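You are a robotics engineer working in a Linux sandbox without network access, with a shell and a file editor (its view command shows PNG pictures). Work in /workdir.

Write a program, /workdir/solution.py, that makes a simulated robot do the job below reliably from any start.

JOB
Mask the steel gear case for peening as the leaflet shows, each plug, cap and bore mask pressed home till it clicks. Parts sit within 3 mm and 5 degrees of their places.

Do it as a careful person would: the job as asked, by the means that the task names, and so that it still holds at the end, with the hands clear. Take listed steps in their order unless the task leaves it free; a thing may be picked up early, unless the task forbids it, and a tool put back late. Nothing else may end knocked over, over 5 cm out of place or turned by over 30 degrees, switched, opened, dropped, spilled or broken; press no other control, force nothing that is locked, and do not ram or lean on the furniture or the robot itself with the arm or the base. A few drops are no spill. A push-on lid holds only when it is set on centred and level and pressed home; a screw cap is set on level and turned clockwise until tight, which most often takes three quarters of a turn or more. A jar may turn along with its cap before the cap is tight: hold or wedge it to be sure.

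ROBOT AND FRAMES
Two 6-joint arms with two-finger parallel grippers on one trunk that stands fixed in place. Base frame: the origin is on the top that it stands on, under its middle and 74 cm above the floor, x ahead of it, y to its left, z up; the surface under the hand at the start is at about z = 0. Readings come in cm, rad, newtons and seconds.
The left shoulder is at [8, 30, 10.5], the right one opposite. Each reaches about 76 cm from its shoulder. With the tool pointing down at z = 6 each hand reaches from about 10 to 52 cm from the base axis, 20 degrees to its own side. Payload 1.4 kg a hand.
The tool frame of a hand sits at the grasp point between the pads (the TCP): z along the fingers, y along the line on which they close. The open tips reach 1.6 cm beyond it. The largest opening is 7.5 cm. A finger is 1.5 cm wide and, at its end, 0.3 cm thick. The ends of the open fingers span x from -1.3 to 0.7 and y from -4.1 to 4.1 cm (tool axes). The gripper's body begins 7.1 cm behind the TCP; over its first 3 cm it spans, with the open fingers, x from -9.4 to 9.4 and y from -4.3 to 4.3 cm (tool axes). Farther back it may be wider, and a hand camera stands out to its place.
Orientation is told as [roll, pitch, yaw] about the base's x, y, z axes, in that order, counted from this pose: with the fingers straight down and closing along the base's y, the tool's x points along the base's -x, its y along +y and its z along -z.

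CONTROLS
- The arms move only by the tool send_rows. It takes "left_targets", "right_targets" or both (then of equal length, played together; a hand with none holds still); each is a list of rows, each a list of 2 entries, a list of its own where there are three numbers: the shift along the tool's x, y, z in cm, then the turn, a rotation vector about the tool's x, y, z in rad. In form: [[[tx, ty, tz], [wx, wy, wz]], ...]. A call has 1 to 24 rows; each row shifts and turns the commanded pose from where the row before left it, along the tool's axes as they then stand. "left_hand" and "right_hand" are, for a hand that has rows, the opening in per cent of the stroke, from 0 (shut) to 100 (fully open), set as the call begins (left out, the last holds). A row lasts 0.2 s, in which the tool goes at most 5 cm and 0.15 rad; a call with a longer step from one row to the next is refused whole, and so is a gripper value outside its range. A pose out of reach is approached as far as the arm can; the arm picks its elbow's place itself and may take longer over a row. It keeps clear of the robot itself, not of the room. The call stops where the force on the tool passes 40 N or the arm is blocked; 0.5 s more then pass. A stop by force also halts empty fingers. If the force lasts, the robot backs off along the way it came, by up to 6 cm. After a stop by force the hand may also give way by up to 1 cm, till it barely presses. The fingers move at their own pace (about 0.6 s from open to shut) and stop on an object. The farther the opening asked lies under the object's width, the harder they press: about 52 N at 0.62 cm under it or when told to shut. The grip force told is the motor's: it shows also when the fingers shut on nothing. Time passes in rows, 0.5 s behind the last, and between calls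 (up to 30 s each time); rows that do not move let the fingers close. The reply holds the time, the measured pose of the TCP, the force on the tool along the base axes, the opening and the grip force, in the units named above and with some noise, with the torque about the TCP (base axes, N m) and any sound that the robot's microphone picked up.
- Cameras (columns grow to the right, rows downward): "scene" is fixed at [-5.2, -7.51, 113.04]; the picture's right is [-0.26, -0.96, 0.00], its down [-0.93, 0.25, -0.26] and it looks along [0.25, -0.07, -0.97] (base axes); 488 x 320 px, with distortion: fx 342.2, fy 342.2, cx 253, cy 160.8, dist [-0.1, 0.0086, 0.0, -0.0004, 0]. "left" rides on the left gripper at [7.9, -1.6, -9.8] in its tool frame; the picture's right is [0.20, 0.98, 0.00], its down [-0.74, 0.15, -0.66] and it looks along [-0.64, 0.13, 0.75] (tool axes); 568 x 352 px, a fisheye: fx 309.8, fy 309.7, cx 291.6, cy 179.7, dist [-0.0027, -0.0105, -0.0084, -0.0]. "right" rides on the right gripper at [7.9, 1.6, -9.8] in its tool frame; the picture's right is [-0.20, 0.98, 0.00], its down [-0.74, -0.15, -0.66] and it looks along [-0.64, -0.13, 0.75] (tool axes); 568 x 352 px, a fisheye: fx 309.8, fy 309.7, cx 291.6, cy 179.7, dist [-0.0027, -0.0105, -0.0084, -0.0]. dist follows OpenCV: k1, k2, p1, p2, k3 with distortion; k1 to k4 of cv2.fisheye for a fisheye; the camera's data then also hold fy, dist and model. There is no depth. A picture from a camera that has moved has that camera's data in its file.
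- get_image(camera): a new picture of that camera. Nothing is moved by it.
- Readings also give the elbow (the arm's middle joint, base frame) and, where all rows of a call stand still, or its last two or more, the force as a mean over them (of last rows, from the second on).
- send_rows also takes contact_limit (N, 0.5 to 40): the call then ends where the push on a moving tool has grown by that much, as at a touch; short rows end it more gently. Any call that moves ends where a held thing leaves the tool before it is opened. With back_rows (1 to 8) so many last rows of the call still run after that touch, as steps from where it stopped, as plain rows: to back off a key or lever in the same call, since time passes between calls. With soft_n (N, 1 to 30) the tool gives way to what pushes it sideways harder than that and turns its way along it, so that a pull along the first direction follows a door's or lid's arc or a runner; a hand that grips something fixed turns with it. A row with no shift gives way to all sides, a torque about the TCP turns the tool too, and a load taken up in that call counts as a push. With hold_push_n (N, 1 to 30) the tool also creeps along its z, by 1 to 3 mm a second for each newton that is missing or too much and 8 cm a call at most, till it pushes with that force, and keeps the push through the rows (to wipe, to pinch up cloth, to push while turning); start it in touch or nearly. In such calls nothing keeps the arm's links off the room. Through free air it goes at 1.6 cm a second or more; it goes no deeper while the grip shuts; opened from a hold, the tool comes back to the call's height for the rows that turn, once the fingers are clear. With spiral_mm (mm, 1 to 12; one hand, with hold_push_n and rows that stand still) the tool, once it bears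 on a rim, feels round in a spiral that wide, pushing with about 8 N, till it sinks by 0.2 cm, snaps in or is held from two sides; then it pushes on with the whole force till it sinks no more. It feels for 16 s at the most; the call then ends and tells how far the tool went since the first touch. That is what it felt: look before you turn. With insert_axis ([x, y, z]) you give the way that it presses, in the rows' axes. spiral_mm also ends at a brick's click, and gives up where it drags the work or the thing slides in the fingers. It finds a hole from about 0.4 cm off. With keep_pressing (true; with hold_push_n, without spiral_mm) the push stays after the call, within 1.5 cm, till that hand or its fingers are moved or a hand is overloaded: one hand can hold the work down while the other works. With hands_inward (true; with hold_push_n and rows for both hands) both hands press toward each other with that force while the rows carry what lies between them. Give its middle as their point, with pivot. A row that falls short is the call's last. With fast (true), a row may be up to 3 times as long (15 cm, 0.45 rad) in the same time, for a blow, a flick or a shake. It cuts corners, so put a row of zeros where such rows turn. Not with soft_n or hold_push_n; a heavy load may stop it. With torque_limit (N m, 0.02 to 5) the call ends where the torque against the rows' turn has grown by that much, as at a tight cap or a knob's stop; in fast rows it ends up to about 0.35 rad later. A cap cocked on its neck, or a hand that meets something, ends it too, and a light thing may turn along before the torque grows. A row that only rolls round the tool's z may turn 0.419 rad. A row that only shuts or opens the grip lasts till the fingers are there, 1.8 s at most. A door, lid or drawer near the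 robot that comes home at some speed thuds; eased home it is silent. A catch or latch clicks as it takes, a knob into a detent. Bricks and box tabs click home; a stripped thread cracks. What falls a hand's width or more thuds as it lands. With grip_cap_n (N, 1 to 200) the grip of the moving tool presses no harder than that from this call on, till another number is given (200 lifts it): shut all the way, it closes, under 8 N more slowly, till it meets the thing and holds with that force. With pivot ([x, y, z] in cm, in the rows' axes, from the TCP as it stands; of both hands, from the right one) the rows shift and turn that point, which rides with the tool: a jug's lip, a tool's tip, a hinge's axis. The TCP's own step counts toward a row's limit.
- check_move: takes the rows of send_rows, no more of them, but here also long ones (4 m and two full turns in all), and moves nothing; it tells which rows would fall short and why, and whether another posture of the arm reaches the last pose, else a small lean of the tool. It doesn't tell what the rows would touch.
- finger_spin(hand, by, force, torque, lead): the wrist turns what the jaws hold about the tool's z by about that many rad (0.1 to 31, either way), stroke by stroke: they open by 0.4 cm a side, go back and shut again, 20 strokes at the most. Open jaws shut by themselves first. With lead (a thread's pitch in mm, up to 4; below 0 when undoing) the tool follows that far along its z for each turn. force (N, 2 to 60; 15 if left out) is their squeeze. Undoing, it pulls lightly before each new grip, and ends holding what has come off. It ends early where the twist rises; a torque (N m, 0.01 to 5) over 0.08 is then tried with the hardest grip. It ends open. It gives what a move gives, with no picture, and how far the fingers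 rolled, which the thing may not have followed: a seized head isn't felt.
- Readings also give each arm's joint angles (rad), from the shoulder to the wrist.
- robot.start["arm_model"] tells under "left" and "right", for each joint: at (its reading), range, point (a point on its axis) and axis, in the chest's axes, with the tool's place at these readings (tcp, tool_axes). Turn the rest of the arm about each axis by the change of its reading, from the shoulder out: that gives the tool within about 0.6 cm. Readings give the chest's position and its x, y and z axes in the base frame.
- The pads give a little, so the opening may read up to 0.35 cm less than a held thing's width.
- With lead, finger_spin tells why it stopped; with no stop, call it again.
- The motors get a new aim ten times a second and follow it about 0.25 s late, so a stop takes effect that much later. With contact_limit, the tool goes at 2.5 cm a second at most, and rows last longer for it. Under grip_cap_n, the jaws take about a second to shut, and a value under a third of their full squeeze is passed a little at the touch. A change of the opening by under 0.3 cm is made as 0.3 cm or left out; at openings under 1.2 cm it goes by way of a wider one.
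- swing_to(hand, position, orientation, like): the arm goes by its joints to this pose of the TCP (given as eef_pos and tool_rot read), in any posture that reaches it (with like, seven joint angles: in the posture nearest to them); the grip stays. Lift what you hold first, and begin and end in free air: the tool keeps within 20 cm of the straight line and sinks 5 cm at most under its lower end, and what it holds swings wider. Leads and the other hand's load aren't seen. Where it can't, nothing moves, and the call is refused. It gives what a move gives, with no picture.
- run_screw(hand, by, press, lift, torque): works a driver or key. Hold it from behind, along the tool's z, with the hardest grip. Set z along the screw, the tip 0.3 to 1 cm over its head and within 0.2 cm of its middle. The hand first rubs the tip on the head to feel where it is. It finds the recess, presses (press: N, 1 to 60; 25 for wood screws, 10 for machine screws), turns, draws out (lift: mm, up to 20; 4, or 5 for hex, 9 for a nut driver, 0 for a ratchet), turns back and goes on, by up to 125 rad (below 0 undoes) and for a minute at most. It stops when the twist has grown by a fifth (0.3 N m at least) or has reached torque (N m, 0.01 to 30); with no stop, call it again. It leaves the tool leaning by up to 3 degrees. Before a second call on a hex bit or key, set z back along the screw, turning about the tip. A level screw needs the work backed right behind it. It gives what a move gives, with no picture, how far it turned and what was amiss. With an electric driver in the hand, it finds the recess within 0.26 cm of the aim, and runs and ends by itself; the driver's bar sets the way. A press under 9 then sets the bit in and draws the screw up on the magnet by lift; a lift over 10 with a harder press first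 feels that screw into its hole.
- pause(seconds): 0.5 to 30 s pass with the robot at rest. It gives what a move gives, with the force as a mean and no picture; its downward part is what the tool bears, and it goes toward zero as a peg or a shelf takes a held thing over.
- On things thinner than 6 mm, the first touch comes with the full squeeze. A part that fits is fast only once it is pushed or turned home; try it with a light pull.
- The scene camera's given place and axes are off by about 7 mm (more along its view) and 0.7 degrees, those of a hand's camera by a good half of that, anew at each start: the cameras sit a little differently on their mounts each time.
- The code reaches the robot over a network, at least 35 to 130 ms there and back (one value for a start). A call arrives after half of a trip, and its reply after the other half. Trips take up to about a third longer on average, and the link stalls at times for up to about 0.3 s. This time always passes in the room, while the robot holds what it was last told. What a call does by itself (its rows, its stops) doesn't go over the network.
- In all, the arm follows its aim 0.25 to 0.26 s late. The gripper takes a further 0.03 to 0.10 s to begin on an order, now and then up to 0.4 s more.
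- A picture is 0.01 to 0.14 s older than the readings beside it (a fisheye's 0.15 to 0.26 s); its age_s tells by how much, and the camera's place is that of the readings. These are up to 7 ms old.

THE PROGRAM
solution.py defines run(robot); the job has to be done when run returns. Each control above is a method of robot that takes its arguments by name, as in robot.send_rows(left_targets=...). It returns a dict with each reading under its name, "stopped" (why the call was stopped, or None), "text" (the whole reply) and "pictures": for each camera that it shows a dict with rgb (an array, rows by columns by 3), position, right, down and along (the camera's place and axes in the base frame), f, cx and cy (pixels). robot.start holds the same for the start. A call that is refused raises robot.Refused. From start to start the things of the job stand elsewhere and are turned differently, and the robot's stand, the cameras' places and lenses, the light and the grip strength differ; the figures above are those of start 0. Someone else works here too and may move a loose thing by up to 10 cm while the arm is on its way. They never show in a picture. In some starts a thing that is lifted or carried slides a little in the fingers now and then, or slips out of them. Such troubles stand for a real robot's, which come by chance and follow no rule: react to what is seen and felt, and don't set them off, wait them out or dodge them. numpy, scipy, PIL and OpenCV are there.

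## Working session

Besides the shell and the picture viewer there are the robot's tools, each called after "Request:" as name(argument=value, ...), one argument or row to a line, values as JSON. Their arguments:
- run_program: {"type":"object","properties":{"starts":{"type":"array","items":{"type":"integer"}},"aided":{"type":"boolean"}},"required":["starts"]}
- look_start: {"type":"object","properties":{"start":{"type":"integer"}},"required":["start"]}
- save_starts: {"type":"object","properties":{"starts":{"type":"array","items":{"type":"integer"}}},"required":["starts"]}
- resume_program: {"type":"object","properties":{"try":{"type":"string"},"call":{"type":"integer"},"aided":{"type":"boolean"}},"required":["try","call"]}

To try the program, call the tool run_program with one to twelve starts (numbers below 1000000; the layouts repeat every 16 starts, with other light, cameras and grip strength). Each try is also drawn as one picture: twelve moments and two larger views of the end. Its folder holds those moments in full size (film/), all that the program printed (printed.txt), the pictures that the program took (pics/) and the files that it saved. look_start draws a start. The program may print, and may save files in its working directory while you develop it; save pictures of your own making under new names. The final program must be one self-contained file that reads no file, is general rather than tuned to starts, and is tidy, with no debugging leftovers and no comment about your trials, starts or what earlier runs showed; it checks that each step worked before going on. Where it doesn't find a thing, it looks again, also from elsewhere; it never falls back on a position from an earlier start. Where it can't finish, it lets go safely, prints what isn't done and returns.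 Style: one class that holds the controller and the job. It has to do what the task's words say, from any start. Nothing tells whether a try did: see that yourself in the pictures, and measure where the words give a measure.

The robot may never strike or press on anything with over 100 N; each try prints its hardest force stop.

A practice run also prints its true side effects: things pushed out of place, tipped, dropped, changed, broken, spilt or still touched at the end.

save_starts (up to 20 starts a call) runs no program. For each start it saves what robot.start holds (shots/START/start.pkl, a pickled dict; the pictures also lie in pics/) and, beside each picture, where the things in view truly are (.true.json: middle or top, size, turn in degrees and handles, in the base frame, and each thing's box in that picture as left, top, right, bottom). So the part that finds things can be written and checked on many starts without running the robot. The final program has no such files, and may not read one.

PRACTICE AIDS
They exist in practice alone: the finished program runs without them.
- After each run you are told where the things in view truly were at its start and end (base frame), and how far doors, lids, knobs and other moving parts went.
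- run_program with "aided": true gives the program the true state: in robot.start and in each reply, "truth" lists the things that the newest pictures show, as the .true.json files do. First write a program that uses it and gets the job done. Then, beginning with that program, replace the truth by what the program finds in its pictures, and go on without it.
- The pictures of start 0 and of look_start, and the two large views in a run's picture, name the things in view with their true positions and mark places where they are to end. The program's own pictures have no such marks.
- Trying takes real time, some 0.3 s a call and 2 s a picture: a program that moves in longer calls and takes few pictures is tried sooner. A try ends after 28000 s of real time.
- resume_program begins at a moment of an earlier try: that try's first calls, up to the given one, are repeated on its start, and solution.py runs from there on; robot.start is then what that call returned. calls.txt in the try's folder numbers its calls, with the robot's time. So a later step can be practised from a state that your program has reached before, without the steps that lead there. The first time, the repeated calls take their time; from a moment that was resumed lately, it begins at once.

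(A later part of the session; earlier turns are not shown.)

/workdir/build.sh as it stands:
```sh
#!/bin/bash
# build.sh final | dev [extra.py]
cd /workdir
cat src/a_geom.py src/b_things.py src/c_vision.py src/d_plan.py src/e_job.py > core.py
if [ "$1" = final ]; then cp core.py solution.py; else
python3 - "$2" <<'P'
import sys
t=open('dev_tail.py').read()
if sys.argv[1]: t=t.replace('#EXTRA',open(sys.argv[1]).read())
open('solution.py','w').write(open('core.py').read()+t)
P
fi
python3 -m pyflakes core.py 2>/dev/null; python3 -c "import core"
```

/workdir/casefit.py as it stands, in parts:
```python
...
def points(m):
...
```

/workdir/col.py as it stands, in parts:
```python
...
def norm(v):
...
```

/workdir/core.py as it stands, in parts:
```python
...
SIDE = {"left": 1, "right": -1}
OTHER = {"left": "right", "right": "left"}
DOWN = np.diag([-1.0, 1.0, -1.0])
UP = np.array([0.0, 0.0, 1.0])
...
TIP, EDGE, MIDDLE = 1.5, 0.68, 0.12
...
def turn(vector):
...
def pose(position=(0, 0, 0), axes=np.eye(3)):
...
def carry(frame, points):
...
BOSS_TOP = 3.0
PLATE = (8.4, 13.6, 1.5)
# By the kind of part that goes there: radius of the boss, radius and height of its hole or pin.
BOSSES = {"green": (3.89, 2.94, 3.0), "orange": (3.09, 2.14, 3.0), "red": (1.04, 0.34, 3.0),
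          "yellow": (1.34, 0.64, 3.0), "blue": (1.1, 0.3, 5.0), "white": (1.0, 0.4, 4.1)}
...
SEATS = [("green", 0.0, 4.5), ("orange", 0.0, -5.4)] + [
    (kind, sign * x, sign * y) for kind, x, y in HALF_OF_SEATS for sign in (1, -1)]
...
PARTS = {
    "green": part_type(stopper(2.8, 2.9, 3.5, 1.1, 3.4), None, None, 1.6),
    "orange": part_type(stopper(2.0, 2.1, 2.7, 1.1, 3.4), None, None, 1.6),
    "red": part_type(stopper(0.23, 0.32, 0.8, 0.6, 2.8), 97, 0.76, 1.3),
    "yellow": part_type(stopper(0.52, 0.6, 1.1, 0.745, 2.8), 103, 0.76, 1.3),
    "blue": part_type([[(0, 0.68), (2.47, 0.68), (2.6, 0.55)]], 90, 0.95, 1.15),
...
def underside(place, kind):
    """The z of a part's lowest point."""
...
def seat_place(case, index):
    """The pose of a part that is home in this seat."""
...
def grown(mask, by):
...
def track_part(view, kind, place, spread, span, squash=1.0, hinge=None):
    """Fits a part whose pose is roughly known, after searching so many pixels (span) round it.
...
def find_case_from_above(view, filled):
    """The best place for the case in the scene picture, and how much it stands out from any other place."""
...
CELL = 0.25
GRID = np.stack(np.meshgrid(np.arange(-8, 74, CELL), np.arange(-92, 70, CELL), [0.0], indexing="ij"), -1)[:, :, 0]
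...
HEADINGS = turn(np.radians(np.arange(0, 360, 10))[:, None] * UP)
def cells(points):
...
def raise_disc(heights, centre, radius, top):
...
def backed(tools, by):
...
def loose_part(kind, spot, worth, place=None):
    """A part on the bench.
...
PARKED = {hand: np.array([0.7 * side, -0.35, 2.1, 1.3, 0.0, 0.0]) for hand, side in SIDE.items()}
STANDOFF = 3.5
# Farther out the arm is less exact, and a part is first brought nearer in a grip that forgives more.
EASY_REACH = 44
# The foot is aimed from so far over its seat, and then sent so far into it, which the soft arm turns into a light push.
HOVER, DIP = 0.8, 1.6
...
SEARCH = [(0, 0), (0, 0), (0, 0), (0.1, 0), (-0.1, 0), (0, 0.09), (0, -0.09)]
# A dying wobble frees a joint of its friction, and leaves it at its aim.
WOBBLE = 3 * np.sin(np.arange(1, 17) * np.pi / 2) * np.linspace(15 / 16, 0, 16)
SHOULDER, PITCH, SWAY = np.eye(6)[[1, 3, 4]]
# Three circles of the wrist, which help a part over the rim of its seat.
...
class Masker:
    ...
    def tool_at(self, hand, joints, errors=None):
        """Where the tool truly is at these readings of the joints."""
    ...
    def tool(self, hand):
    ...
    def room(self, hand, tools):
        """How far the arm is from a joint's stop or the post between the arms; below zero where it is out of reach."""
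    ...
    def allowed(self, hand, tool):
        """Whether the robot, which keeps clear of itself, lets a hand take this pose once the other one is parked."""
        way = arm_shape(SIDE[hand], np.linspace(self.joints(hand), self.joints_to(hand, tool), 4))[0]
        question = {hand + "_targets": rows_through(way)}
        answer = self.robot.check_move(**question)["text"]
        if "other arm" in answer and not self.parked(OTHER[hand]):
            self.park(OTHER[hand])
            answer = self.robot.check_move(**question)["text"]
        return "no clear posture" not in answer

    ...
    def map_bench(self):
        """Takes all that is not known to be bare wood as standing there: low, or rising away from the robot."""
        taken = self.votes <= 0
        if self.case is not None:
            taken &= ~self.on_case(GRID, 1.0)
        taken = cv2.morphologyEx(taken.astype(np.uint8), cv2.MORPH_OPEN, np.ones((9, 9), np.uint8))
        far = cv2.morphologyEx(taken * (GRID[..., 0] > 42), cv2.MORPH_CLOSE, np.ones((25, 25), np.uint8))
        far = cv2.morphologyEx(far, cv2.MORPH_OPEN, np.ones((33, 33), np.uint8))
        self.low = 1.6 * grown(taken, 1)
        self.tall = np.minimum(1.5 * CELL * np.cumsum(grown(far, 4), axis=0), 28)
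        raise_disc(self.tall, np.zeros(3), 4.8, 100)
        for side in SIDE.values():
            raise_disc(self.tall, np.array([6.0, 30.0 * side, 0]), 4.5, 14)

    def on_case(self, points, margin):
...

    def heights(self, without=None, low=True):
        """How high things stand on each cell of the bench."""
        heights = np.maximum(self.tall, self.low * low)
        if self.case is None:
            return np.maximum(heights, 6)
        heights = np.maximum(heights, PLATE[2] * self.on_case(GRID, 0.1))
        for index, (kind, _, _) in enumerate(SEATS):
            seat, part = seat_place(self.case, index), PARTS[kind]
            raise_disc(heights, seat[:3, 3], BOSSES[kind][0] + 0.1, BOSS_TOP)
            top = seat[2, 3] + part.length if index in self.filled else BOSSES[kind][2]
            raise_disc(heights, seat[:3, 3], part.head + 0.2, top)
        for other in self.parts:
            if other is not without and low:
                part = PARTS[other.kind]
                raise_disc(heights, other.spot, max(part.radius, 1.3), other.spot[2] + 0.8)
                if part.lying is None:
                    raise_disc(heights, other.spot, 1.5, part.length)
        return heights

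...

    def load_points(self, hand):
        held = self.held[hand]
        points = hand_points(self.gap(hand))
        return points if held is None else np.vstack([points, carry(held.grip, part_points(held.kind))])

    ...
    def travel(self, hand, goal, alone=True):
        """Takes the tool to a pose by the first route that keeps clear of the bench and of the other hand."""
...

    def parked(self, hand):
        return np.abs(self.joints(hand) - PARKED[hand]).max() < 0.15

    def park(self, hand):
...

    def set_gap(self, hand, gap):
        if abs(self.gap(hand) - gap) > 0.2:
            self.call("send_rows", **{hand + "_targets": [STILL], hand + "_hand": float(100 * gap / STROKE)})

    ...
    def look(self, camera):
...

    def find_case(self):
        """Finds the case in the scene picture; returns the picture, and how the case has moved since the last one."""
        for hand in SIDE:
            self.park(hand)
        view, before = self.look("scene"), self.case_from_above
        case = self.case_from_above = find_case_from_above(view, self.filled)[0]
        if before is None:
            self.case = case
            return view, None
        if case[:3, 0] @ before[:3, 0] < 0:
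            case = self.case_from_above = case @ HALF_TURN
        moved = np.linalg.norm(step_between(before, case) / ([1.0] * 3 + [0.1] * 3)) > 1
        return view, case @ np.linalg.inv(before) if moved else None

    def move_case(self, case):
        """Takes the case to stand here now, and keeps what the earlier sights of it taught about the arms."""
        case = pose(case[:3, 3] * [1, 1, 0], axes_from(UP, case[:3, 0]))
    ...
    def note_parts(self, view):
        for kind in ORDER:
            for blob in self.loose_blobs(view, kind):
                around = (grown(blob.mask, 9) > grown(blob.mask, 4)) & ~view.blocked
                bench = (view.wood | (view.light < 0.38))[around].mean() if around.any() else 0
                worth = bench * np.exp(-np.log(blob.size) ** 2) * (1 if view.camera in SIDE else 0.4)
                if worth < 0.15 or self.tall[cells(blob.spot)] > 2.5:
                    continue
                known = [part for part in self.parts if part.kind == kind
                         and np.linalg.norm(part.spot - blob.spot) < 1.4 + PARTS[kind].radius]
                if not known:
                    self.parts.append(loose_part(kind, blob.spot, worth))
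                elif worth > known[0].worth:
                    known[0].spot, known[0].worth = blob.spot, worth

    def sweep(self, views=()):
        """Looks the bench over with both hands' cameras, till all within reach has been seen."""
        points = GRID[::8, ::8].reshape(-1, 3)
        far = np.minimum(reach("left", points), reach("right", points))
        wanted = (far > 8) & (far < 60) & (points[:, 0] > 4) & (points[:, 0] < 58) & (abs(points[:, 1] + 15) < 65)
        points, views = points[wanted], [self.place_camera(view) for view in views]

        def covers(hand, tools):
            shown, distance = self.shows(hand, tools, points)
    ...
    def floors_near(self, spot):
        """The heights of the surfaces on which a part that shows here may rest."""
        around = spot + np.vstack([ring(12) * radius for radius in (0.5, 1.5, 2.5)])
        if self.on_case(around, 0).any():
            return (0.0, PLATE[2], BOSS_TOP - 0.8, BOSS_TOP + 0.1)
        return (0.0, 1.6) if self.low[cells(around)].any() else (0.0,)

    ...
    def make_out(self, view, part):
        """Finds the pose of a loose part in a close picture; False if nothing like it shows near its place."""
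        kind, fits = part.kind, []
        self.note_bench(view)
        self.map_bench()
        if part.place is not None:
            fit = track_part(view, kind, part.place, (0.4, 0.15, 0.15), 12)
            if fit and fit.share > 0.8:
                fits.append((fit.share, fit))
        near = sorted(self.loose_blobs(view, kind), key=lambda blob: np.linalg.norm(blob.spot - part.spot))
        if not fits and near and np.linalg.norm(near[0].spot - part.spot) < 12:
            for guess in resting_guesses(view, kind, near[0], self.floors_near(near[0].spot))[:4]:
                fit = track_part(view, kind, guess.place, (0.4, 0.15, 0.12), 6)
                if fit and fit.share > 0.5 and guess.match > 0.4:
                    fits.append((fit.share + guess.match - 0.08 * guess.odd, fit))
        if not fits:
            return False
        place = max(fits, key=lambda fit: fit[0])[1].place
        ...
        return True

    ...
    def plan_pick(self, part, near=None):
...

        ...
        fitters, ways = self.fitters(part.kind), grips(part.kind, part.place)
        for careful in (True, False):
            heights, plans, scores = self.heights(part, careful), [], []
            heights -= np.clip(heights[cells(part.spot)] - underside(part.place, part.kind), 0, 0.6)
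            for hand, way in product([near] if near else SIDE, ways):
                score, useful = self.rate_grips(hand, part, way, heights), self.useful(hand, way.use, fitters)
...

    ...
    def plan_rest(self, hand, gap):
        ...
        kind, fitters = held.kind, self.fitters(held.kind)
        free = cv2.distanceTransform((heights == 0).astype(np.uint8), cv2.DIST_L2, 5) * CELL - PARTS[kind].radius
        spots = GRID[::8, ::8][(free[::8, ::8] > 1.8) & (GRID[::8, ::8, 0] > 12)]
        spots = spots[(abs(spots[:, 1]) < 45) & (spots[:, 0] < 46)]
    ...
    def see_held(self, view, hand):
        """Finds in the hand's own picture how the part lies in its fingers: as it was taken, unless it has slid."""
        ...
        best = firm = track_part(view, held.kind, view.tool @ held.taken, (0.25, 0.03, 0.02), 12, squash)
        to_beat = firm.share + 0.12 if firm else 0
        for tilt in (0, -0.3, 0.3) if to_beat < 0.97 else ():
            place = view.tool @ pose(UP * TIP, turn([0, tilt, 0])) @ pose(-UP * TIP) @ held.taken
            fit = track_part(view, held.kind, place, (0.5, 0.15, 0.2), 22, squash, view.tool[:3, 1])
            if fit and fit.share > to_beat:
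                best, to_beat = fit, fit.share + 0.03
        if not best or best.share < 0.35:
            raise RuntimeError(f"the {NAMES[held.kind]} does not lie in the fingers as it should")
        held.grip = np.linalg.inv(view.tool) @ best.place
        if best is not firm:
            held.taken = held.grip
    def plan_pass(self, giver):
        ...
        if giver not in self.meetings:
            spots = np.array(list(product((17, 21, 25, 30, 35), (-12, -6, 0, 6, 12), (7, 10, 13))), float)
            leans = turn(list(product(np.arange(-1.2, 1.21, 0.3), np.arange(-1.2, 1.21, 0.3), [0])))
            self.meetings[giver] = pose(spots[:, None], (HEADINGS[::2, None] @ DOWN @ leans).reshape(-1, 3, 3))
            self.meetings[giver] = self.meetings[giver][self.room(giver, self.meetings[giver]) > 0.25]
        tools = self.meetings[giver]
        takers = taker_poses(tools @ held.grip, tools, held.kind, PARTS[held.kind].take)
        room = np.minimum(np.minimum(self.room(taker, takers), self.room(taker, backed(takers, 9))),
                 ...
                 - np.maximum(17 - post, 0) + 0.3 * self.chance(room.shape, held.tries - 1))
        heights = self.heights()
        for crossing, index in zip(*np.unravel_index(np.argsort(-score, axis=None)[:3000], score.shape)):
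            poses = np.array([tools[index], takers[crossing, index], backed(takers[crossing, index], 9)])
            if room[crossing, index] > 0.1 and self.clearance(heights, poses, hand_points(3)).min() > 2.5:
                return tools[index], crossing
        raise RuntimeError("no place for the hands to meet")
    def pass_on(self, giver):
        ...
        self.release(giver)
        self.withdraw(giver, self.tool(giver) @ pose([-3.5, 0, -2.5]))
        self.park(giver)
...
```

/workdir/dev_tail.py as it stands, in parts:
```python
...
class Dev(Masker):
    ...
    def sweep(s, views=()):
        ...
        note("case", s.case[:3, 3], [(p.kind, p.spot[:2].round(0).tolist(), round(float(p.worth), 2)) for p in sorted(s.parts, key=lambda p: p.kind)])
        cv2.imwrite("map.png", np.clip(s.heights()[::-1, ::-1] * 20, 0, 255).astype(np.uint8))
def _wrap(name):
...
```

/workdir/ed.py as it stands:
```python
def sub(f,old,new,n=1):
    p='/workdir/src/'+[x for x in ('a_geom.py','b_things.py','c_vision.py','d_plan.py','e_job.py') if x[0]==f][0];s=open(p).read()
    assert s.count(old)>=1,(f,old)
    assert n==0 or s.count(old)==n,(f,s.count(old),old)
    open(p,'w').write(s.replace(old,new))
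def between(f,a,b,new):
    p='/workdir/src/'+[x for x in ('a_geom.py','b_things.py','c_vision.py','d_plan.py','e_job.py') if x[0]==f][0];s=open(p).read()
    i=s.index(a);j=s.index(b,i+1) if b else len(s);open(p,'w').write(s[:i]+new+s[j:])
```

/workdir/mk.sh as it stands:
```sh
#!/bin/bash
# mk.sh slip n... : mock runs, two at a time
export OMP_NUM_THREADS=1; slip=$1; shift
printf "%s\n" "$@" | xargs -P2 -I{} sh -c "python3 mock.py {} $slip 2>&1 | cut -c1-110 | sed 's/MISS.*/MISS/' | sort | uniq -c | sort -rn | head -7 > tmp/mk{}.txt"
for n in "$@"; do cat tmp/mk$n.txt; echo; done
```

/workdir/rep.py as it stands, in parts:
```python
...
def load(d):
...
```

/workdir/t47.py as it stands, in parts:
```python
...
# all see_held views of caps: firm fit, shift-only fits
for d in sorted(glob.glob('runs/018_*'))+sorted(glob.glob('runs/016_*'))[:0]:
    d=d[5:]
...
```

```bash
cd /workdir && rm -rf src_v5 && cp -r src src_v5 && cat > e8.py <<'E'
from ed import *
sub('b','97, 0.76, 1.3)','97, 0.76, 1.1)')
sub('b','103, 0.76, 1.3)','103, 0.76, 1.1)')
# case block for the body, graded doubt of the low map
sub('b','PLATE = (8.4, 13.6, 1.5)','CASE_TOP = 5.7\nPLATE = (8.4, 13.6, 1.5)')
sub('e','''        self.low = 1.6 * grown(taken, 1)
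''','''        self.inward = CELL * cv2.distanceTransform(grown(taken, 1), cv2.DIST_L2, 5)
''')
between('e','    def heights(self, without','    def load_points','''    def heights(self, without=None, doubt=0.0):
        """How high things stand on each cell of the bench: for the fingers, and more roughly for the rest of a hand.

        With doubt, loose things are taken to end so many cm short of where they show.
        """
        heights = np.maximum(self.tall, 1.6 * (self.inward > doubt))
        if self.case is None:
            return np.dstack([np.maximum(heights, CASE_TOP)] * 2)
        heights = np.maximum(heights, PLATE[2] * self.on_case(GRID, 0.1))
        for index, (kind, _, _) in enumerate(SEATS):
            seat, part = seat_place(self.case, index), PARTS[kind]
            raise_disc(heights, seat[:3, 3], BOSSES[kind][0] + 0.1, BOSS_TOP)
            top = seat[2, 3] + part.length if index in self.filled else BOSSES[kind][2]
            raise_disc(heights, seat[:3, 3], part.head + 0.2, top)
        for other in self.parts:
            if other is not without and doubt < 1:
                part = PARTS[other.kind]
                raise_disc(heights, other.spot, max(part.radius, 1.3) - doubt, other.spot[2] + 0.8)
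                if part.lying is None:
                    raise_disc(heights, other.spot, 1.5, part.length)
        return np.dstack([heights, np.maximum(heights, CASE_TOP * self.on_case(GRID, 0.5))])

    @staticmethod
    def clearance(heights, tools, points):
        """How far the lowest of these points of the hand stays above what stands under it."""
        spots, rough = carry(tools, points), (points[:, 2] < -6).astype(int)
        return (spots[..., 2] - heights[cells(spots) + (rough,)]).min(-1)

''')
sub('e','if self.low[cells(around)].any()','if self.inward[cells(around)].any()')
sub('e','''        for careful in (True, False):
            heights, plans, scores = self.heights(part, careful), [], []
            heights -= np.clip(heights[cells(part.spot)] - underside(part.place, part.kind), 0, 0.6)
''','''        for doubt in (0.0, 0.4, 0.8, np.inf):
            heights, plans, scores = self.heights(part, doubt), [], []
            heights -= np.clip(heights[cells(part.spot)][0] - underside(part.place, part.kind), 0, 0.6)
''')
sub('e','''        free = cv2.distanceTransform((heights == 0).astype(np.uint8), cv2.DIST_L2, 5) * CELL - PARTS[kind].radius
''','''        free = CELL * cv2.distanceTransform(np.uint8(heights[..., 0] == 0), cv2.DIST_L2, 5) - PARTS[kind].radius
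''')
# find_case
between('e','    def find_case(self):','        if before is None:','''    def find_case(self):
        """Finds the case in a scene picture, with the arms swung out of the way if they hide it.

        Returns the picture, and how the case has moved since the last time, if it has.
        """
        sights, before = [], self.case_from_above
        for outward in (0.0, -0.7, 0.9):
            for hand, side in SIDE.items():
                self.park(hand, side * outward)
            view = self.look("scene")
            sights.append(find_case_from_above(view, self.filled) + (view,))
            if sights[-1][1] > 1.6:
                break
        case, _, view = max(sights, key=lambda sight: sight[1])
        self.case_from_above = case
''')
between('e','    def parked(self, hand):','    def set_gap','''    def park(self, hand, swing=0.0):
        joints = PARKED[hand] + swing * SWING
        if np.abs(self.joints(hand) - joints).max() > 0.15:
            self.travel(hand, self.tool_at(hand, joints), alone=False)

''')
sub('e','''        if "other arm" in answer and not self.parked(OTHER[hand]):''','''        if "other arm" in answer:''')
sub('e','SHOULDER, PITCH, SWAY = np.eye(6)[[1, 3, 4]]','SWING, SHOULDER, PITCH, SWAY = np.eye(6)[[0, 1, 3, 4]]')
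# sightings add up
between('e','                worth = bench * np.exp','    def sweep','''                worth = bench * np.exp(-np.log(blob.size) ** 2) * (0.7 if view.camera in SIDE else 0.28)
                if worth < 0.1 or self.tall[cells(blob.spot)] > 2.5:
                    continue
                known = next((part for part in self.parts if part.kind == kind
                              and np.linalg.norm(part.spot - blob.spot) < 1.4 + PARTS[kind].radius), None)
                if known:
                    known.spot = np.average([known.spot, blob.spot], 0, [known.worth ** 2, worth ** 2])
                    known.worth += worth * (1 - known.worth)
                else:
                    self.parts.append(loose_part(kind, blob.spot, worth))

''')
sub('e','''                if fit and fit.share > 0.5 and guess.match > 0.4:''','''                if fit and fit.share > 0.5 + 0.15 * guess.odd * (kind == "white") and guess.match > 0.4:''')
# see_held
between('e','        to_beat = firm.share + 0.12','        if not best or best.share < 0.35','''        to_beat = firm.share + 0.12 if firm else 0
        # The outline of a cap that is seen from behind tells little about its tilt.
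        good_enough = 0.65 if PARTS[held.kind].is_cap and held.use == "fit" else 0.97
        for slide, tilt, doubt in SLIPS:
            if to_beat < (0.97 if doubt < 0.1 else good_enough):
                place = view.tool @ pose(UP * (TIP + slide), turn([0, tilt, 0])) @ pose(-UP * TIP) @ held.taken
                fit = track_part(view, held.kind, place, (0.5, 0.15, doubt), 18, squash, view.tool[:3, 1])
                if fit and fit.share > to_beat and fit.hits > 15:
                    best, to_beat = fit, fit.share + 0.08
''')
sub('e','''# A dying wobble''','''# How a part may have moved in the fingers: its slide toward the tips, its tilt, and the doubt about that tilt.
SLIPS = [(0, 0, 0.02), (0.45, 0, 0.02), (0.9, 0, 0.02), (0, 0, 0.2), (0, -0.3, 0.2), (0, 0.3, 0.2)]
# A dying wobble''')
# pass
sub('e','''STANDOFF = 3.5
''','''STANDOFF = 3.5
# How a hand that has passed a part on gets clear of the other one.
RETREAT = pose([-3.5, 0, -2.5])
''')
between('e','            self.meetings[giver] = pose(spots','        tools = self.meetings[giver]\n','''            tools = pose(spots[:, None], (HEADINGS[::2, None] @ DOWN @ leans).reshape(-1, 3, 3))
            self.meetings[giver] = tools[(self.room(giver, tools) > 0.25) & (self.room(giver, tools @ RETREAT) > 0.05)]
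''')
sub('e','''        heights = self.heights()
        for crossing, index in zip(*np.unravel_index(np.argsort(-score, axis=None)[:3000], score.shape)):
            poses = np.array([tools[index], takers[crossing, index], backed(takers[crossing, index], 9)])
''','''        heights = self.heights()
        for crossing, index in zip(*np.unravel_index(np.argsort(-score, axis=None)[:6000], score.shape)):
            giving, taking = tools[index], takers[crossing, index]
            poses = np.array([giving, giving @ RETREAT, taking, backed(taking, 9)])
''')
sub('e','''                return tools[index], crossing''','''                return giving, crossing''')
sub('e','self.tool(giver) @ pose([-3.5, 0, -2.5]))','self.tool(giver) @ RETREAT)')
sub('e','(7, 10, 13))), float)','(7, 10, 13, 16))), float)')
E
python3 e8.py; sed -i 's/np.clip(s.heights()\[::-1, ::-1\] \* 20/np.clip(s.heights()[::-1, ::-1, 0] * 20/' dev_tail.py; grep -n "\.low\b\|parked(" src/*.py mock.py dev_tail.py; ./build.sh dev; awk 'length>120' core.py; sed -n 1,200p mock.py
```

```text
"""Offline stand-in for the robot: ideal kinematics + joint offsets, crude renderer. For logic checks only."""
import sys,os,pickle,json,glob,time,copy
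from core import *
KIND=dict(red='red',yellow='yellow',blue='blue',white='white',large='green',small='orange')
COL=dict(red=(190,45,30),yellow=(200,155,25),blue=(35,75,160),white=(225,220,210),green=(50,130,65),orange=(225,100,25))
CASEY=[-25.6,-15.6,-25.6,-26,-15,-25,-26,-27,-25,-27.6,3.6,14,-21,-16.4,-26.8,-22]
class Refused(Exception): pass
class Mock:
    Refused=Refused
    def __init__(s,n,slip=0):
        s.rng=rng=np.random.default_rng(n);k=n%16;s.slip=slip
        s.st=st=pickle.load(open(f'/workdir/shots/{k}/start.pkl','rb'))
        s.case=pose([27.5 if k==6 else 32.5,CASEY[k],0]);s.t=0;s.calls=0;s.pics=0
        s.racks=[pose([31.5,CASEY[k]+d,0],turn(UP*rng.normal(0,.1))) for d in(25.5,-25.5)]
        s.leaf=pose([rng.uniform(49,53),CASEY[k]+rng.uniform(-8,8),0],turn(UP*rng.uniform(-.15,.15)))
        T={}
        for f in glob.glob(f'/workdir/shots/{k}/pics/*.true.json'):
            d=json.load(open(f));d=d['things'] if isinstance(d,dict) else d
            for t in d:
                if t['name'].split()[0] in KIND: T[tuple(t['centre'])]=KIND[t['name'].split()[0]]
        if n>=32: T={}
        s.parts=[]
        for kind in ORDER:
            P=[np.array(c) for c,kk in T.items() if kk==kind]
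            while len(P)<sum(x[0]==kind for x in SEATS):
                c=np.array([rng.uniform(8,50),rng.uniform(-72,42),0]);r=min(np.hypot(c[0]-6,c[1]-30*i) for i in(1,-1));R=PARTS[kind].radius
                if 10<r<57 and np.hypot(*c[:2])>12 and s.floor(c,R+1.2)==0 and all(np.linalg.norm(c[:2]-np.array(o)[:2])>4+R for o in list(T)+P+[p['P'][:3,3] for p in s.parts]) : P.append(c)
            for c in P:
                while carry(np.linalg.inv(s.leaf),[c])[0,0]>-2.5 and abs(carry(np.linalg.inv(s.leaf),[c])[0,1])<23: s.leaf=shifted(s.leaf,[1,0,0])
                tilt=PARTS[kind].lying or 0
                if kind=='white' and rng.random()<.5: tilt=0
                s.parts.append(dict(kind=kind,P=s.rest(kind,c,turn(UP*rng.uniform(0,7))@turn([0,tilt,0])),hands={},seat=None))
        s.q={};s.g={h:7.5 for h in SIDE};s.err={h:np.r_[rng.normal(0,.022,6),np.zeros(4)] for h in SIDE};s.E={h:np.r_[s.err[h][:6],USUAL_ERRORS[6:]] for h in SIDE};s.mt={};s.me={}
        for h in SIDE:
            T=pose(st[h+'_eef_pos'],Rotation.from_euler('xyz',st[h+'_tool_rot']).as_matrix()@DOWN);s.q[h]=joints_for(SIDE[h],T)
            s.mt[h]=np.linalg.inv(T)@make_view(st['pictures'][h]).told;s.me[h]=nudge(np.r_[rng.normal(0,.3,3),rng.normal(0,.005,3)])
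        s.start=s.reply();s.start['pictures']={c:s.picture(c) for c in('left','right','scene')}
    def floor(s,c,m=0):
        if (np.abs(carry(np.linalg.inv(s.case),[c])[0,:2])<np.array(PLATE[:2])+m).all(): return 1.5
        if any((np.abs(carry(np.linalg.inv(r),[c])[0,:2])<6.5+m).all() for r in s.racks): return 1.6
        return 0
    def rest(s,kind,c,R):
        P=pose(axes=R);return shifted(P,(np.array(c)-middle(P,kind))*[1,1,0]+UP*(s.floor(c)-underside(P,kind)))
    def fk(s,h,q): return arm_foot(SIDE[h],s.E[h])@arm_shape(SIDE[h],q+joint_error(SIDE[h],q,s.E[h]))[0]
    def tool(s,h): return s.fk(h,s.q[h])
    def reply(s,stopped=None,text=''):
        r=dict(stopped=stopped,text=text,clock=s.t,heard='snap' if text else None)
        for h in SIDE:
            T=arm_shape(SIDE[h],s.q[h])[0];r[h+'_eef_pos']=T[:3,3].round(2).tolist();r[h+'_tool_rot']=Rotation.from_matrix(T[:3,:3]@DOWN).as_euler('xyz').round(3).tolist()
            r[h+'_finger_gap']=s.g[h];r[h+'_gripper_force']=0;r[h+'_ft_force']=r[h+'_mean force']=[0,0,0]
        return r
    def drop(s,p,far=0):
        k=p['kind'];z=p['P'][:3,2];t=0 if (z[2]>.9 and PARTS[k].is_cap) or PARTS[k].lying is None else PARTS[k].lying
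        p['hands']={};p['P']=s.rest(k,middle(p['P'],k)+s.rng.normal(0,.1+far,3),turn(UP*(np.arctan2(z[1],z[0])+s.rng.normal(0,.05+far)))@turn([0,t,0]))
    def setq(s,h,q):
        s.q[h]=q;T=s.tool(h)
        for p in s.parts:
            if h in p['hands'] and p['seat'] is None: p['P']=T@p['hands'][h]
        pts=carry(T,np.vstack(finger_points(s.g[h])))
        L=carry(np.linalg.inv(s.leaf),carry(T,hand_points(s.g[h])))
        if pts[:,2].min()<-.25 or ((L[:,0]*1.37>L[:,2]+1)&(abs(L[:,1])<21)).any(): print('COLLISION',h,s.calls,T[:3,3].round(1),pts[:,2].min().round(2))
    def swing_to(s,hand,position,orientation):
        q=joints_for(SIDE[hand],pose(position,Rotation.from_euler('xyz',orientation).as_matrix()@DOWN));s.calls+=1
        if (q<JOINT_LOW-.01).any() or (q>JOINT_HIGH+.01).any(): raise Refused('reach')
        for x in np.linspace(s.q[hand],q,8): s.setq(hand,x)
        s.t+=1.5
        for p in s.parts:
            if hand in p['hands'] and s.rng.random()<s.slip: s.drop(p,1.5);s.g[hand]=0
        return s.reply()
    def contact(s,h,qn):
        for p in s.parts:
            if h in p['hands'] and p['seat'] is None:
                qs=np.linspace(s.q[h],qn,40);F=(s.fk(h,qs)@p['hands'][h])[:,:3,3]
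                i=min(range(18),key=lambda i:np.linalg.norm(seat_place(s.case,i)[:2,3]-F[-1,:2]));S=seat_place(s.case,i)[:3,3]
                if np.linalg.norm(S[:2]-F[-1,:2])<1.2 and F[-1,2]<F[0,2]-.01:
                    d=S[2]+way_in(SEATS[i][0])-F[:,2];k=np.abs(d).argmin();lim=.75*way_in(SEATS[i][0]) if np.linalg.norm(S[:2]-F[k,:2])<.25 or d[0]>.5 else 0.1
                    return qs[max(0,(d<=lim).sum()-1)]
        return qn
    def check_move(s,**k): return dict(text='every row is in reach')
    def pause(s,seconds): s.t+=seconds;s.calls+=1;return s.reply()
    def send_rows(s,**k):
        h='left' if 'left_targets' in k else 'right';s.calls+=1;text=''
        assert 1<=len(k[h+'_targets'])<=24
        if h+'_hand' in k:
            assert 0<=k[h+'_hand']<=100
            g=k[h+'_hand']*.075;T=s.tool(h)
            for p in s.parts:
                if h in p['hands'] and g>s.g[h]:
                    del p['hands'][h]
                    if not p['hands'] and p['seat'] is None: s.drop(p)
                elif g<s.g[h]:
                    G=np.linalg.inv(T)@p['P'];pr=PARTS[p['kind']].profile
                    pts=carry(G,np.vstack([ring(24)*np.interp(z,pr[:,0]+1e-6*np.arange(len(pr)),pr[:,1])+UP*z for z in np.arange(0,pr[-1,0]+.01,.1)]))
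                    m=(pts[:,2]<TIP)&(pts[:,2]>-3)&(pts[:,0]<EDGE)&(pts[:,0]>np.interp(pts[:,2],FINGER[:,0],FINGER[:,1]))&(abs(pts[:,1])<s.g[h]/2+.2)
                    if m.any() and np.ptp(pts[m,1])>g:
                        g=np.ptp(pts[m,1])-PAD_GIVE;p['hands'][h]=G if p['seat'] is not None else centred(G,p['kind'])
            s.g[h]=g
        T=arm_shape(SIDE[h],s.q[h])[0]
        for a,b in k[h+'_targets']:
            if np.linalg.norm(a)>5 or np.linalg.norm(b)>.15: raise Refused(f'long row {a} {b}')
            T=T@nudge(np.r_[a,b]);s.t+=.2
        q=joints_for(SIDE[h],T);d=q-s.q[h]
        s.aim=getattr(s,'aim',{});e=s.aim.get(h,np.zeros(6));tgt=q+e
        qn=np.clip(np.clip(s.q[h],tgt-JOINT_FRICTION,tgt+JOINT_FRICTION),JOINT_LOW,JOINT_HIGH);s.aim[h]=np.clip(tgt-qn,-.02,.02);s.setq(h,s.contact(h,qn));s.t+=.6
        if 'hold_push_n' in k:
            for p in s.parts:
                if h in p['hands']:
                    i=min(range(18),key=lambda i:np.linalg.norm((seat_place(s.case,i)-p['P'])[:2,3]));S=seat_place(s.case,i);d=(S-p['P'])[:3,3]
                    if np.linalg.norm(d[:2])<.7 and SEATS[i][0]==p['kind'] and p['P'][2,2]>.99:
                        s.setq(h,joints_for(SIDE[h],np.linalg.inv(arm_foot(SIDE[h],s.E[h]))@shifted(s.tool(h),d))-joint_error(SIDE[h],s.q[h],s.E[h]));p['seat']=i;text='sound: a click'
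                    else: print('MISS',d,p['P'][:3,2])
            s.t+=3
        return s.reply(None,text)
    def get_image(s,camera): s.calls+=1;s.pics+=1;return dict(pictures={camera:s.picture(camera)},text='',stopped=None)
    def picture(s,c):
        pic=dict(s.st['pictures'][c]);v=make_view(pic)
        if c in SIDE:
            told=arm_shape(SIDE[c],s.q[c])[0]@s.mt[c];v.pose=s.tool(c)@s.mt[c]@s.me[c]
            pic.update(position=told[:3,3],right=told[:3,0],down=told[:3,1],along=told[:3,2])
        else: v.pose=v.told
        H,W=v.rgb.shape[:2];im=np.zeros((2*H,2*W,3),np.uint8);im[:]=(190,150,107)
        def poly(P,col,hull=True):
            if not hull: P=np.vstack([np.linspace(a,b,12) for a,b in zip(P,np.roll(P,-1,0))])
            if ((P-v.pose[:3,3])@v.pose[:3,2]).max()<1: return
            u=np.round((project(v,P)*2+.5)*8).astype(np.int32);cv2.fillPoly(im,[cv2.convexHull(u) if hull else u],tuple(int(x) for x in col),shift=3)
        def cyl(c,r,z0,z1,col,top):
            poly(np.vstack([ring(40)*r+c*[1,1,0]+UP*z for z in(z0,z1)]),col);poly(ring(40)*r+c*[1,1,0]+UP*z1,top)
        def slab(T,a,b,z,col,top):
            q=np.array([[a,b,0],[a,-b,0],[-a,-b,0],[-a,b,0]])
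            for i in range(4): poly(carry(T,np.array([q[i],q[i-1],q[i-1]+UP*z,q[i]+UP*z])),col,False)
            poly(carry(T,q+UP*z),top,False)
        poly(carry(s.leaf,[[0,21,0],[0,-21,0],[19.3,-21,26.5],[19.3,21,26.5]]),(215,208,195),False)
        for r in s.racks: slab(r,6.5,6.5,1.6,(40,40,40),(62,64,66))
        slab(s.case,8.4,13.6,1.5,(70,70,70),(120,120,120))
        L=[]
        for i,(k,x,y) in enumerate(SEATS):
            cc=carry(s.case,[[x,y,0]])[0];o,n,t=BOSSES[k]
            def f(cc=cc,o=o,n=n,t=t):
                cyl(cc,o,1.5,3,(80,80,80),(190,190,190))
                if t>3: cyl(cc,n,3,t,(90,90,90),(200,200,200))
                else: poly(ring(40)*n+cc+UP*3,(50,50,50))
            L.append((np.linalg.norm(cc+UP*2-v.pose[:3,3])+100,f))
        for p in s.parts:
            def f(p=p):
                pt=PARTS[p['kind']];col=np.array(COL[p['kind']])
                for pc in pt.shape[(p['seat'] is not None and not pt.is_cap):]: poly(carry(p['P'],np.vstack([ring(40)*r+UP*z for z,r in pc])),col)
                if pt.is_cap and (v.pose[:3,3]-p['P'][:3,3])@p['P'][:3,2]<0: poly(carry(p['P'],ring(30)*.4),col*.3)
            L.append((np.linalg.norm(middle(p['P'],p['kind'])-v.pose[:3,3])-1.5*bool(p['hands']),f))
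        if c in SIDE:
            for sg in(1,-1):
                P=carry(s.tool(c),(np.vstack([FINGER_OUTLINE,[[.7,2,-7],[-7,0.1,-7]]])+[0,s.g[c]/2,0])*[1,sg,1]);L.append((13.2,lambda P=P:poly(P,(48,44,42),False)))
        for _,f in sorted(L,key=lambda a:-a[0]): f()
        im=cv2.GaussianBlur(cv2.resize(im,(W,H),interpolation=cv2.INTER_AREA),(0,0),.6)
        pic['rgb']=np.clip(im+s.rng.normal(0,2,im.shape),0,255).astype(np.uint8);return pic
if __name__=='__main__':
    n=int(sys.argv[1]);os.makedirs(f'/workdir/tmp/m{n}',exist_ok=True);src=open('/workdir/solution.py').read();os.chdir(f'/workdir/tmp/m{n}')
    m=Mock(n,float(sys.argv[2]) if len(sys.argv)>2 else 0);G={};exec(compile(src,'/workdir/solution.py','exec'),G);t=time.time();G['run'](m)
    print('LOOSE',[(p['kind'],middle(p['P'],p['kind']).round(0).tolist()) for p in m.parts if p['seat'] is None][:4],file=open('loose.txt','w'))
    print(n,'seated',sum(p['seat'] is not None for p in m.parts),'t',round(m.t),'calls',m.calls,'pics',m.pics,'real',round(time.time()-t))
```

```bash
cd /workdir && cat > t53.py <<'E'
from rep import *
import glob
from multiprocessing import Pool
def one(d):
    m=load(d);last=-99;lastcam=None;out=[];T=[t for t in m.tv]
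    for t in T:
        if t[7][1]!=0.03 or t[7][0]!=0.25: continue
        n=t[0]; v=view(m,n); v.pose=t[2]; v.hands=t[6]; h=v.camera
        v.tool=t[6][list(SIDE).index(h)][0]; g0=np.linalg.inv(v.tool)@t[3]
        if n-last>22 or h!=lastcam or t[1]!=m.held[h].kind:
            seq=0;m.held[h]=SimpleNamespace(kind=t[1],grip=g0,taken=g0,use='fit' if g0[2,2]<-.7 else 'pass',tries=1);first=g0
        last=n;lastcam=h;seq+=1
        if seq>4: continue
        try: m.see_held(v,h);g=m.held[h].grip
        except RuntimeError as e: out.append(f'{d[4:]} {n} {t[1]} {e}');continue
        if m.held[h].taken is not first: out.append(f'{d[4:]} {n} {t[1]} {m.held[h].use} firm {t[5] or 0:.2f} taken {first[[0,2],3]} {first[0,2]:.2f} -> {g[[0,2],3]} {g[0,2]:.2f}')
    return '\n'.join(out)
ds=[d[5:] for d in sorted(glob.glob('runs/018_*')) if '40' not in d]
with Pool(2) as p: print('\n'.join(p.map(one,ds)))
E
OMP_NUM_THREADS=1 python3 t53.py
```

```text
start33 868 yellow pass firm 0.69 taken [-0.07  0.79] 1.00 -> [0.06 0.56] 1.00
start33 1053 yellow pass firm 0.80 taken [-0.14  0.99] 1.00 -> [-0.05  0.83] 1.00
start33 1070 yellow pass firm 0.95 taken [-0.14  0.99] 1.00 -> [-0.04  0.83] 1.00
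start33 1147 yellow pass firm 0.71 taken [0.01 0.83] 1.00 -> [0.03 0.51] 1.00
start33 1165 yellow fit firm 0.62 taken [0.39 3.04] -0.21 -> [0.2  3.39] -0.22
start33 1172 yellow fit firm 0.81 taken [0.39 3.04] -0.21 -> [0.2  3.39] -0.22
start33 1178 yellow fit firm 0.74 taken [0.39 3.04] -0.21 -> [0.19 3.39] -0.22
start33 1184 yellow fit firm 0.83 taken [0.39 3.04] -0.21 -> [0.19 3.38] -0.22
start35 93 green fit firm 0.72 taken [0.57 3.63] -0.20 -> [0.32 3.77] -0.19
start35 100 green fit firm 0.83 taken [0.57 3.63] -0.20 -> [0.32 3.75] -0.19
start35 129 orange fit firm 0.71 taken [0.62 3.11] -0.21 -> [0.39 3.31] -0.19
start35 136 orange fit firm 0.87 taken [0.62 3.11] -0.21 -> [0.38 3.27] -0.17
start35 142 orange fit firm 0.88 taken [0.62 3.11] -0.21 -> [0.38 3.27] -0.17
start35 145 orange fit firm 0.86 taken [0.62 3.11] -0.21 -> [0.4  3.27] -0.18
start35 610 red fit firm 0.73 taken [0.58 2.94] -0.22 -> [0.24 3.51] -0.22
start35 617 red fit firm 0.94 taken [0.58 2.94] -0.22 -> [0.26 3.5 ] -0.23
start35 621 red fit firm 0.79 taken [0.58 2.94] -0.22 -> [0.25 3.51] -0.22
start35 624 red fit firm 0.94 taken [0.58 2.94] -0.22 -> [0.25 3.5 ] -0.22
start35 816 yellow fit firm 0.72 taken [0.46 2.96] -0.21 -> [0.39 3.11] -0.20
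start35 822 yellow fit firm 0.79 taken [0.46 2.96] -0.21 -> [0.4  3.11] -0.21
start35 828 yellow fit firm 0.86 taken [0.46 2.96] -0.21 -> [0.38 3.11] -0.20
start35 1034 yellow pass firm 0.78 taken [0.   0.82] 1.00 -> [0.17 0.61] 1.00
start35 1050 yellow fit firm 0.77 taken [0.48 3.03] -0.21 -> [0.38 3.09] -0.19
start35 1055 yellow fit firm 0.94 taken [0.48 3.03] -0.21 -> [0.39 3.09] -0.20
start35 1281 blue fit firm 0.73 taken [0.49 3.02] -0.22 -> [0.2 3.8] -0.21
start35 1288 blue fit firm 0.90 taken [0.49 3.02] -0.22 -> [0.22 3.8 ] -0.22
start35 1461 white fit firm 0.56 taken [0.44 2.52] -0.22 -> [-0.03  3.08] -0.22
start35 1466 white fit firm 0.42 taken [0.44 2.52] -0.22 -> [-0.02  3.08] -0.22
start35 1472 white fit firm 0.88 taken [0.44 2.52] -0.22 -> [-0.02  3.06] -0.23
start35 1507 white fit firm 0.42 taken [0.23 1.97] -0.20 -> [0.14 2.18] -0.20
start35 1512 white fit firm 0.73 taken [0.23 1.97] -0.20 -> [0.13 2.18] -0.20
start35 1517 white fit firm 0.73 taken [0.23 1.97] -0.20 -> [0.13 2.18] -0.20
start35 1523 white fit firm 0.78 taken [0.23 1.97] -0.20 -> [0.12 2.17] -0.20
start36 659 red fit firm 0.67 taken [0.39 2.99] -0.22 -> [0.26 3.29] -0.21
start36 666 red fit firm 0.91 taken [0.39 2.99] -0.22 -> [0.25 3.26] -0.22
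start36 669 red fit firm 0.93 taken [0.39 2.99] -0.22 -> [0.44 3.11] -0.27
start36 740 red fit firm 0.55 taken [0.95 2.8 ] -0.25 -> [1.09 3.43] -0.22
start36 743 red fit firm 0.98 taken [0.95 2.8 ] -0.25 -> [1.08 3.44] -0.21
start36 749 red fit firm 0.98 taken [0.95 2.8 ] -0.25 -> [1.08 3.44] -0.21
start36 822 yellow fit firm 0.70 taken [0.72 2.98] -0.23 -> [0.31 3.21] -0.23
start36 827 yellow fit firm 0.84 taken [0.72 2.98] -0.23 -> [0.34 3.21] -0.24
start36 1063 yellow fit firm 0.51 taken [0.48 2.66] -0.22 -> [0.34 3.39] -0.22
start36 1068 yellow fit firm 0.96 taken [0.48 2.66] -0.22 -> [0.35 3.38] -0.23
start36 1074 yellow fit firm 0.91 taken [0.48 2.66] -0.22 -> [0.33 3.38] -0.22
start36 1407 white fit firm 0.84 taken [0.22 1.97] -0.21 -> [0.11 2.1 ] -0.20
start36 1410 white fit firm 0.89 taken [0.22 1.97] -0.21 -> [0.1  2.11] -0.19
start36 1414 white fit firm 0.92 taken [0.22 1.97] -0.21 -> [0.1  2.12] -0.19
start36 1463 white fit firm 0.65 taken [0.21 2.25] -0.21 -> [0.07 2.61] -0.21
start36 1470 white fit firm 0.90 taken [0.21 2.25] -0.21 -> [0.07 2.6 ] -0.22
start36 1477 white fit firm 0.85 taken [0.21 2.25] -0.21 -> [0.07 2.6 ] -0.22
start36 1481 white fit firm 0.88 taken [0.21 2.25] -0.21 -> [0.07 2.6 ] -0.22
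start37 100 green fit firm 0.50 taken [0.79 3.03] -0.35 -> [0.54 3.29] -0.33
start37 106 green fit firm 0.53 taken [0.79 3.03] -0.35 -> [0.51 3.29] -0.31
start37 109 green fit firm 0.61 taken [0.79 3.03] -0.35 -> [0.5  3.29] -0.32
start37 113 green fit firm 0.54 taken [0.79 3.03] -0.35 -> [0.51 3.29] -0.31
start37 553 red fit firm 0.78 taken [0.46 2.9 ] -0.22 -> [0.36 3.17] -0.23
start37 559 red fit firm 0.88 taken [0.46 2.9 ] -0.22 -> [0.34 3.17] -0.22
start37 713 yellow fit firm 0.72 taken [0.37 2.91] -0.21 -> [0.1  3.24] -0.22
start37 720 yellow fit firm 0.83 taken [0.37 2.91] -0.21 -> [0.14 3.23] -0.23
start37 724 yellow fit firm 0.77 taken [0.37 2.91] -0.21 -> [0.14 3.23] -0.23
start37 731 yellow fit firm 0.93 taken [0.37 2.91] -0.21 -> [0.13 3.24] -0.22
start37 796 yellow fit firm 0.78 taken [0.52 2.81] -0.22 -> [0.36 3.15] -0.24
start37 1128 blue pass firm 0.80 taken [-0.27  1.03] 1.00 -> [0.13 0.95] 1.00
start37 1143 blue fit firm 0.74 taken [0.45 2.82] -0.23 -> [0.3  3.08] -0.21
start37 1150 blue fit firm 0.93 taken [0.45 2.82] -0.23 -> [0.3  3.09] -0.20
start37 1156 blue fit firm 1.00 taken [0.45 2.82] -0.23 -> [0.3  3.08] -0.21
start37 1326 white fit firm 0.70 taken [0.14 1.82] -0.20 -> [-0.    1.88] -0.20
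start37 1332 white fit firm 0.51 taken [0.14 1.82] -0.20 -> [-0.16  2.11] -0.20
start37 1337 white fit firm 0.92 taken [0.14 1.82] -0.20 -> [-0.15  2.1 ] -0.20
start37 1353 white fit firm 0.95 taken [0.14 1.82] -0.20 -> [-0.17  2.09] -0.20
start39 124 green fit firm 0.75 taken [0.66 3.01] -0.24 -> [0.51 3.22] -0.19
start39 131 green fit firm 0.82 taken [0.66 3.01] -0.24 -> [0.52 3.16] -0.18
start39 137 green fit firm 0.94 taken [0.66 3.01] -0.24 -> [0.53 3.16] -0.18
start39 143 green fit firm 0.94 taken [0.66 3.01] -0.24 -> [0.53 3.16] -0.18
start39 1311 blue pass firm 0.80 taken [-0.27  0.97] 1.00 -> [-0.4   1.03] 1.00
start39 1504 white fit firm 0.69 taken [0.25 1.97] -0.21 -> [-0.06  2.33] -0.21
start39 1511 white fit firm 0.95 taken [0.25 1.97] -0.21 -> [0.08 2.13] -0.22
start39 1517 white fit firm 0.93 taken [0.25 1.97] -0.21 -> [0.09 2.13] -0.23
start41 123 green fit firm 0.75 taken [0.73 3.25] -0.23 -> [0.58 3.46] -0.17
start41 126 green fit firm 0.81 taken [0.73 3.25] -0.23 -> [0.72 3.27] -0.19
start41 132 green fit firm 0.95 taken [0.73 3.25] -0.23 -> [0.74 3.26] -0.20
start41 138 green fit firm 0.90 taken [0.73 3.25] -0.23 -> [0.74 3.25] -0.20
start41 590 red the red plug does not lie in the fingers as it should
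start41 593 red the red plug does not lie in the fingers as it should
start41 647 red fit firm 0.41 taken [0.45 2.83] -0.22 -> [-0.    2.91] 0.10
start41 654 red fit firm 0.40 taken [0.45 2.83] -0.22 -> [0.49 2.87] -0.21
start41 661 red fit firm 0.62 taken [0.45 2.83] -0.22 -> [0.48 2.88] -0.21
start41 790 yellow pass firm 0.75 taken [-0.01  0.73] 1.00 -> [0.11 0.6 ] 1.00
start41 804 yellow fit firm 0.60 taken [0.6  2.92] -0.22 -> [0.24 3.52] -0.22
start41 809 yellow fit firm 0.62 taken [0.6  2.92] -0.22 -> [0.26 3.54] -0.22
start41 1026 yellow fit firm 0.71 taken [0.62 3.05] -0.22 -> [0.3  3.17] -0.22
start41 1032 yellow fit firm 0.91 taken [0.62 3.05] -0.22 -> [0.32 3.16] -0.23
start41 1204 blue fit firm 0.67 taken [0.42 2.85] -0.21 -> [0.22 3.24] -0.21
start41 1211 blue fit firm 0.72 taken [0.42 2.85] -0.21 -> [0.2  3.24] -0.21
start41 1470 white fit firm 0.64 taken [0.16 1.77] -0.21 -> [-0.14  2.36] -0.21
start41 1475 white fit firm 0.40 taken [0.16 1.77] -0.21 -> [-0.14  2.34] -0.21
start41 1480 white fit firm 0.94 taken [0.16 1.77] -0.21 -> [-0.13  2.35] -0.21
start44 384 red fit firm 0.84 taken [0.54 2.86] -0.22 -> [0.49 2.91] -0.16
start44 532 red fit firm 0.69 taken [0.33 2.94] -0.21 -> [0.23 3.33] -0.21
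start44 538 red fit firm 0.69 taken [0.33 2.94] -0.21 -> [0.24 3.32] -0.21
start44 542 red fit firm 0.69 taken [0.33 2.94] -0.21 -> [0.23 3.33] -0.21
start44 701 yellow fit firm 0.83 taken [0.4  2.92] -0.21 -> [0.29 3.05] -0.17
start44 706 yellow fit firm 0.89 taken [0.4  2.92] -0.21 -> [0.32 3.04] -0.19
start44 712 yellow fit firm 0.91 taken [0.4  2.92] -0.21 -> [0.33 3.04] -0.19
start44 718 yellow fit firm 0.87 taken [0.4  2.92] -0.21 -> [0.33 3.04] -0.19
start44 809 yellow fit firm 0.85 taken [0.46 2.9 ] -0.22 -> [0.31 2.97] -0.18
start44 814 yellow fit firm 0.93 taken [0.46 2.9 ] -0.22 -> [0.32 2.97] -0.19
start44 1065 blue fit firm 0.81 taken [0.53 2.95] -0.22 -> [0.04 3.1 ] -0.22
start44 1072 blue fit firm 0.89 taken [0.53 2.95] -0.22 -> [0.04 3.11] -0.22
start44 1078 blue fit firm 0.89 taken [0.53 2.95] -0.22 -> [0.04 3.11] -0.22
start44 1084 blue fit firm 0.83 taken [0.53 2.95] -0.22 -> [0.05 3.11] -0.22
start44 1223 blue fit firm 0.76 taken [0.5  2.82] -0.23 -> [0.31 3.22] -0.22
start44 1229 blue fit firm 0.84 taken [0.5  2.82] -0.23 -> [0.3  3.23] -0.22
start44 1553 white fit firm 0.48 taken [0.22 1.87] -0.20 -> [0.42 2.67] -0.20
start44 1558 white fit firm 0.81 taken [0.22 1.87] -0.20 -> [0.42 2.69] -0.19
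start44 1561 white fit firm 0.81 taken [0.22 1.87] -0.20 -> [0.42 2.69] -0.19
start44 1565 white fit firm 0.93 taken [0.22 1.87] -0.20 -> [0.29 2.81] -0.19
start44 1754 white pass firm 0.65 taken [0.07 1.04] 1.00 -> [0.47 1.15] 0.96
start44 1766 white pass firm 0.87 taken [0.07 1.04] 1.00 -> [0.47 1.16] 0.96
start44 1854 white fit firm 0.81 taken [0.15 1.99] -0.21 -> [0.61 2.03] -0.21
start44 1861 white fit firm 0.87 taken [0.15 1.99] -0.21 -> [0.63 2.02] -0.22
start44 1867 white fit firm 0.87 taken [0.15 1.99] -0.21 -> [0.63 2.02] -0.22
start44 1872 white fit firm 0.87 taken [0.15 1.99] -0.21 -> [0.64 2.03] -0.21
```

```bash
cd /workdir && timeout 560 ./mk.sh 0 1 8
```

```text
      1 The case is masked.
      1 1 seated 18 t 1196 calls 993 pics 151 real 38

      1 Trouble: long row [0.5962954842581674, -0.2589365255742688, -7.235254787469917] [9.825471769624142e-05, 0.0012
      1 The case is masked.
      1 COLLISION right 95 [20.6 18.1  1.1] -0.53
      1 COLLISION right 94 [20.6 18.1  1.1] -0.53
      1 COLLISION right 93 [20.6 18.1  1.1] -0.53
      1 COLLISION right 92 [20.6 18.1  1.1] -0.53
      1 8 seated 18 t 1221 calls 1015 pics 153 real 38
```

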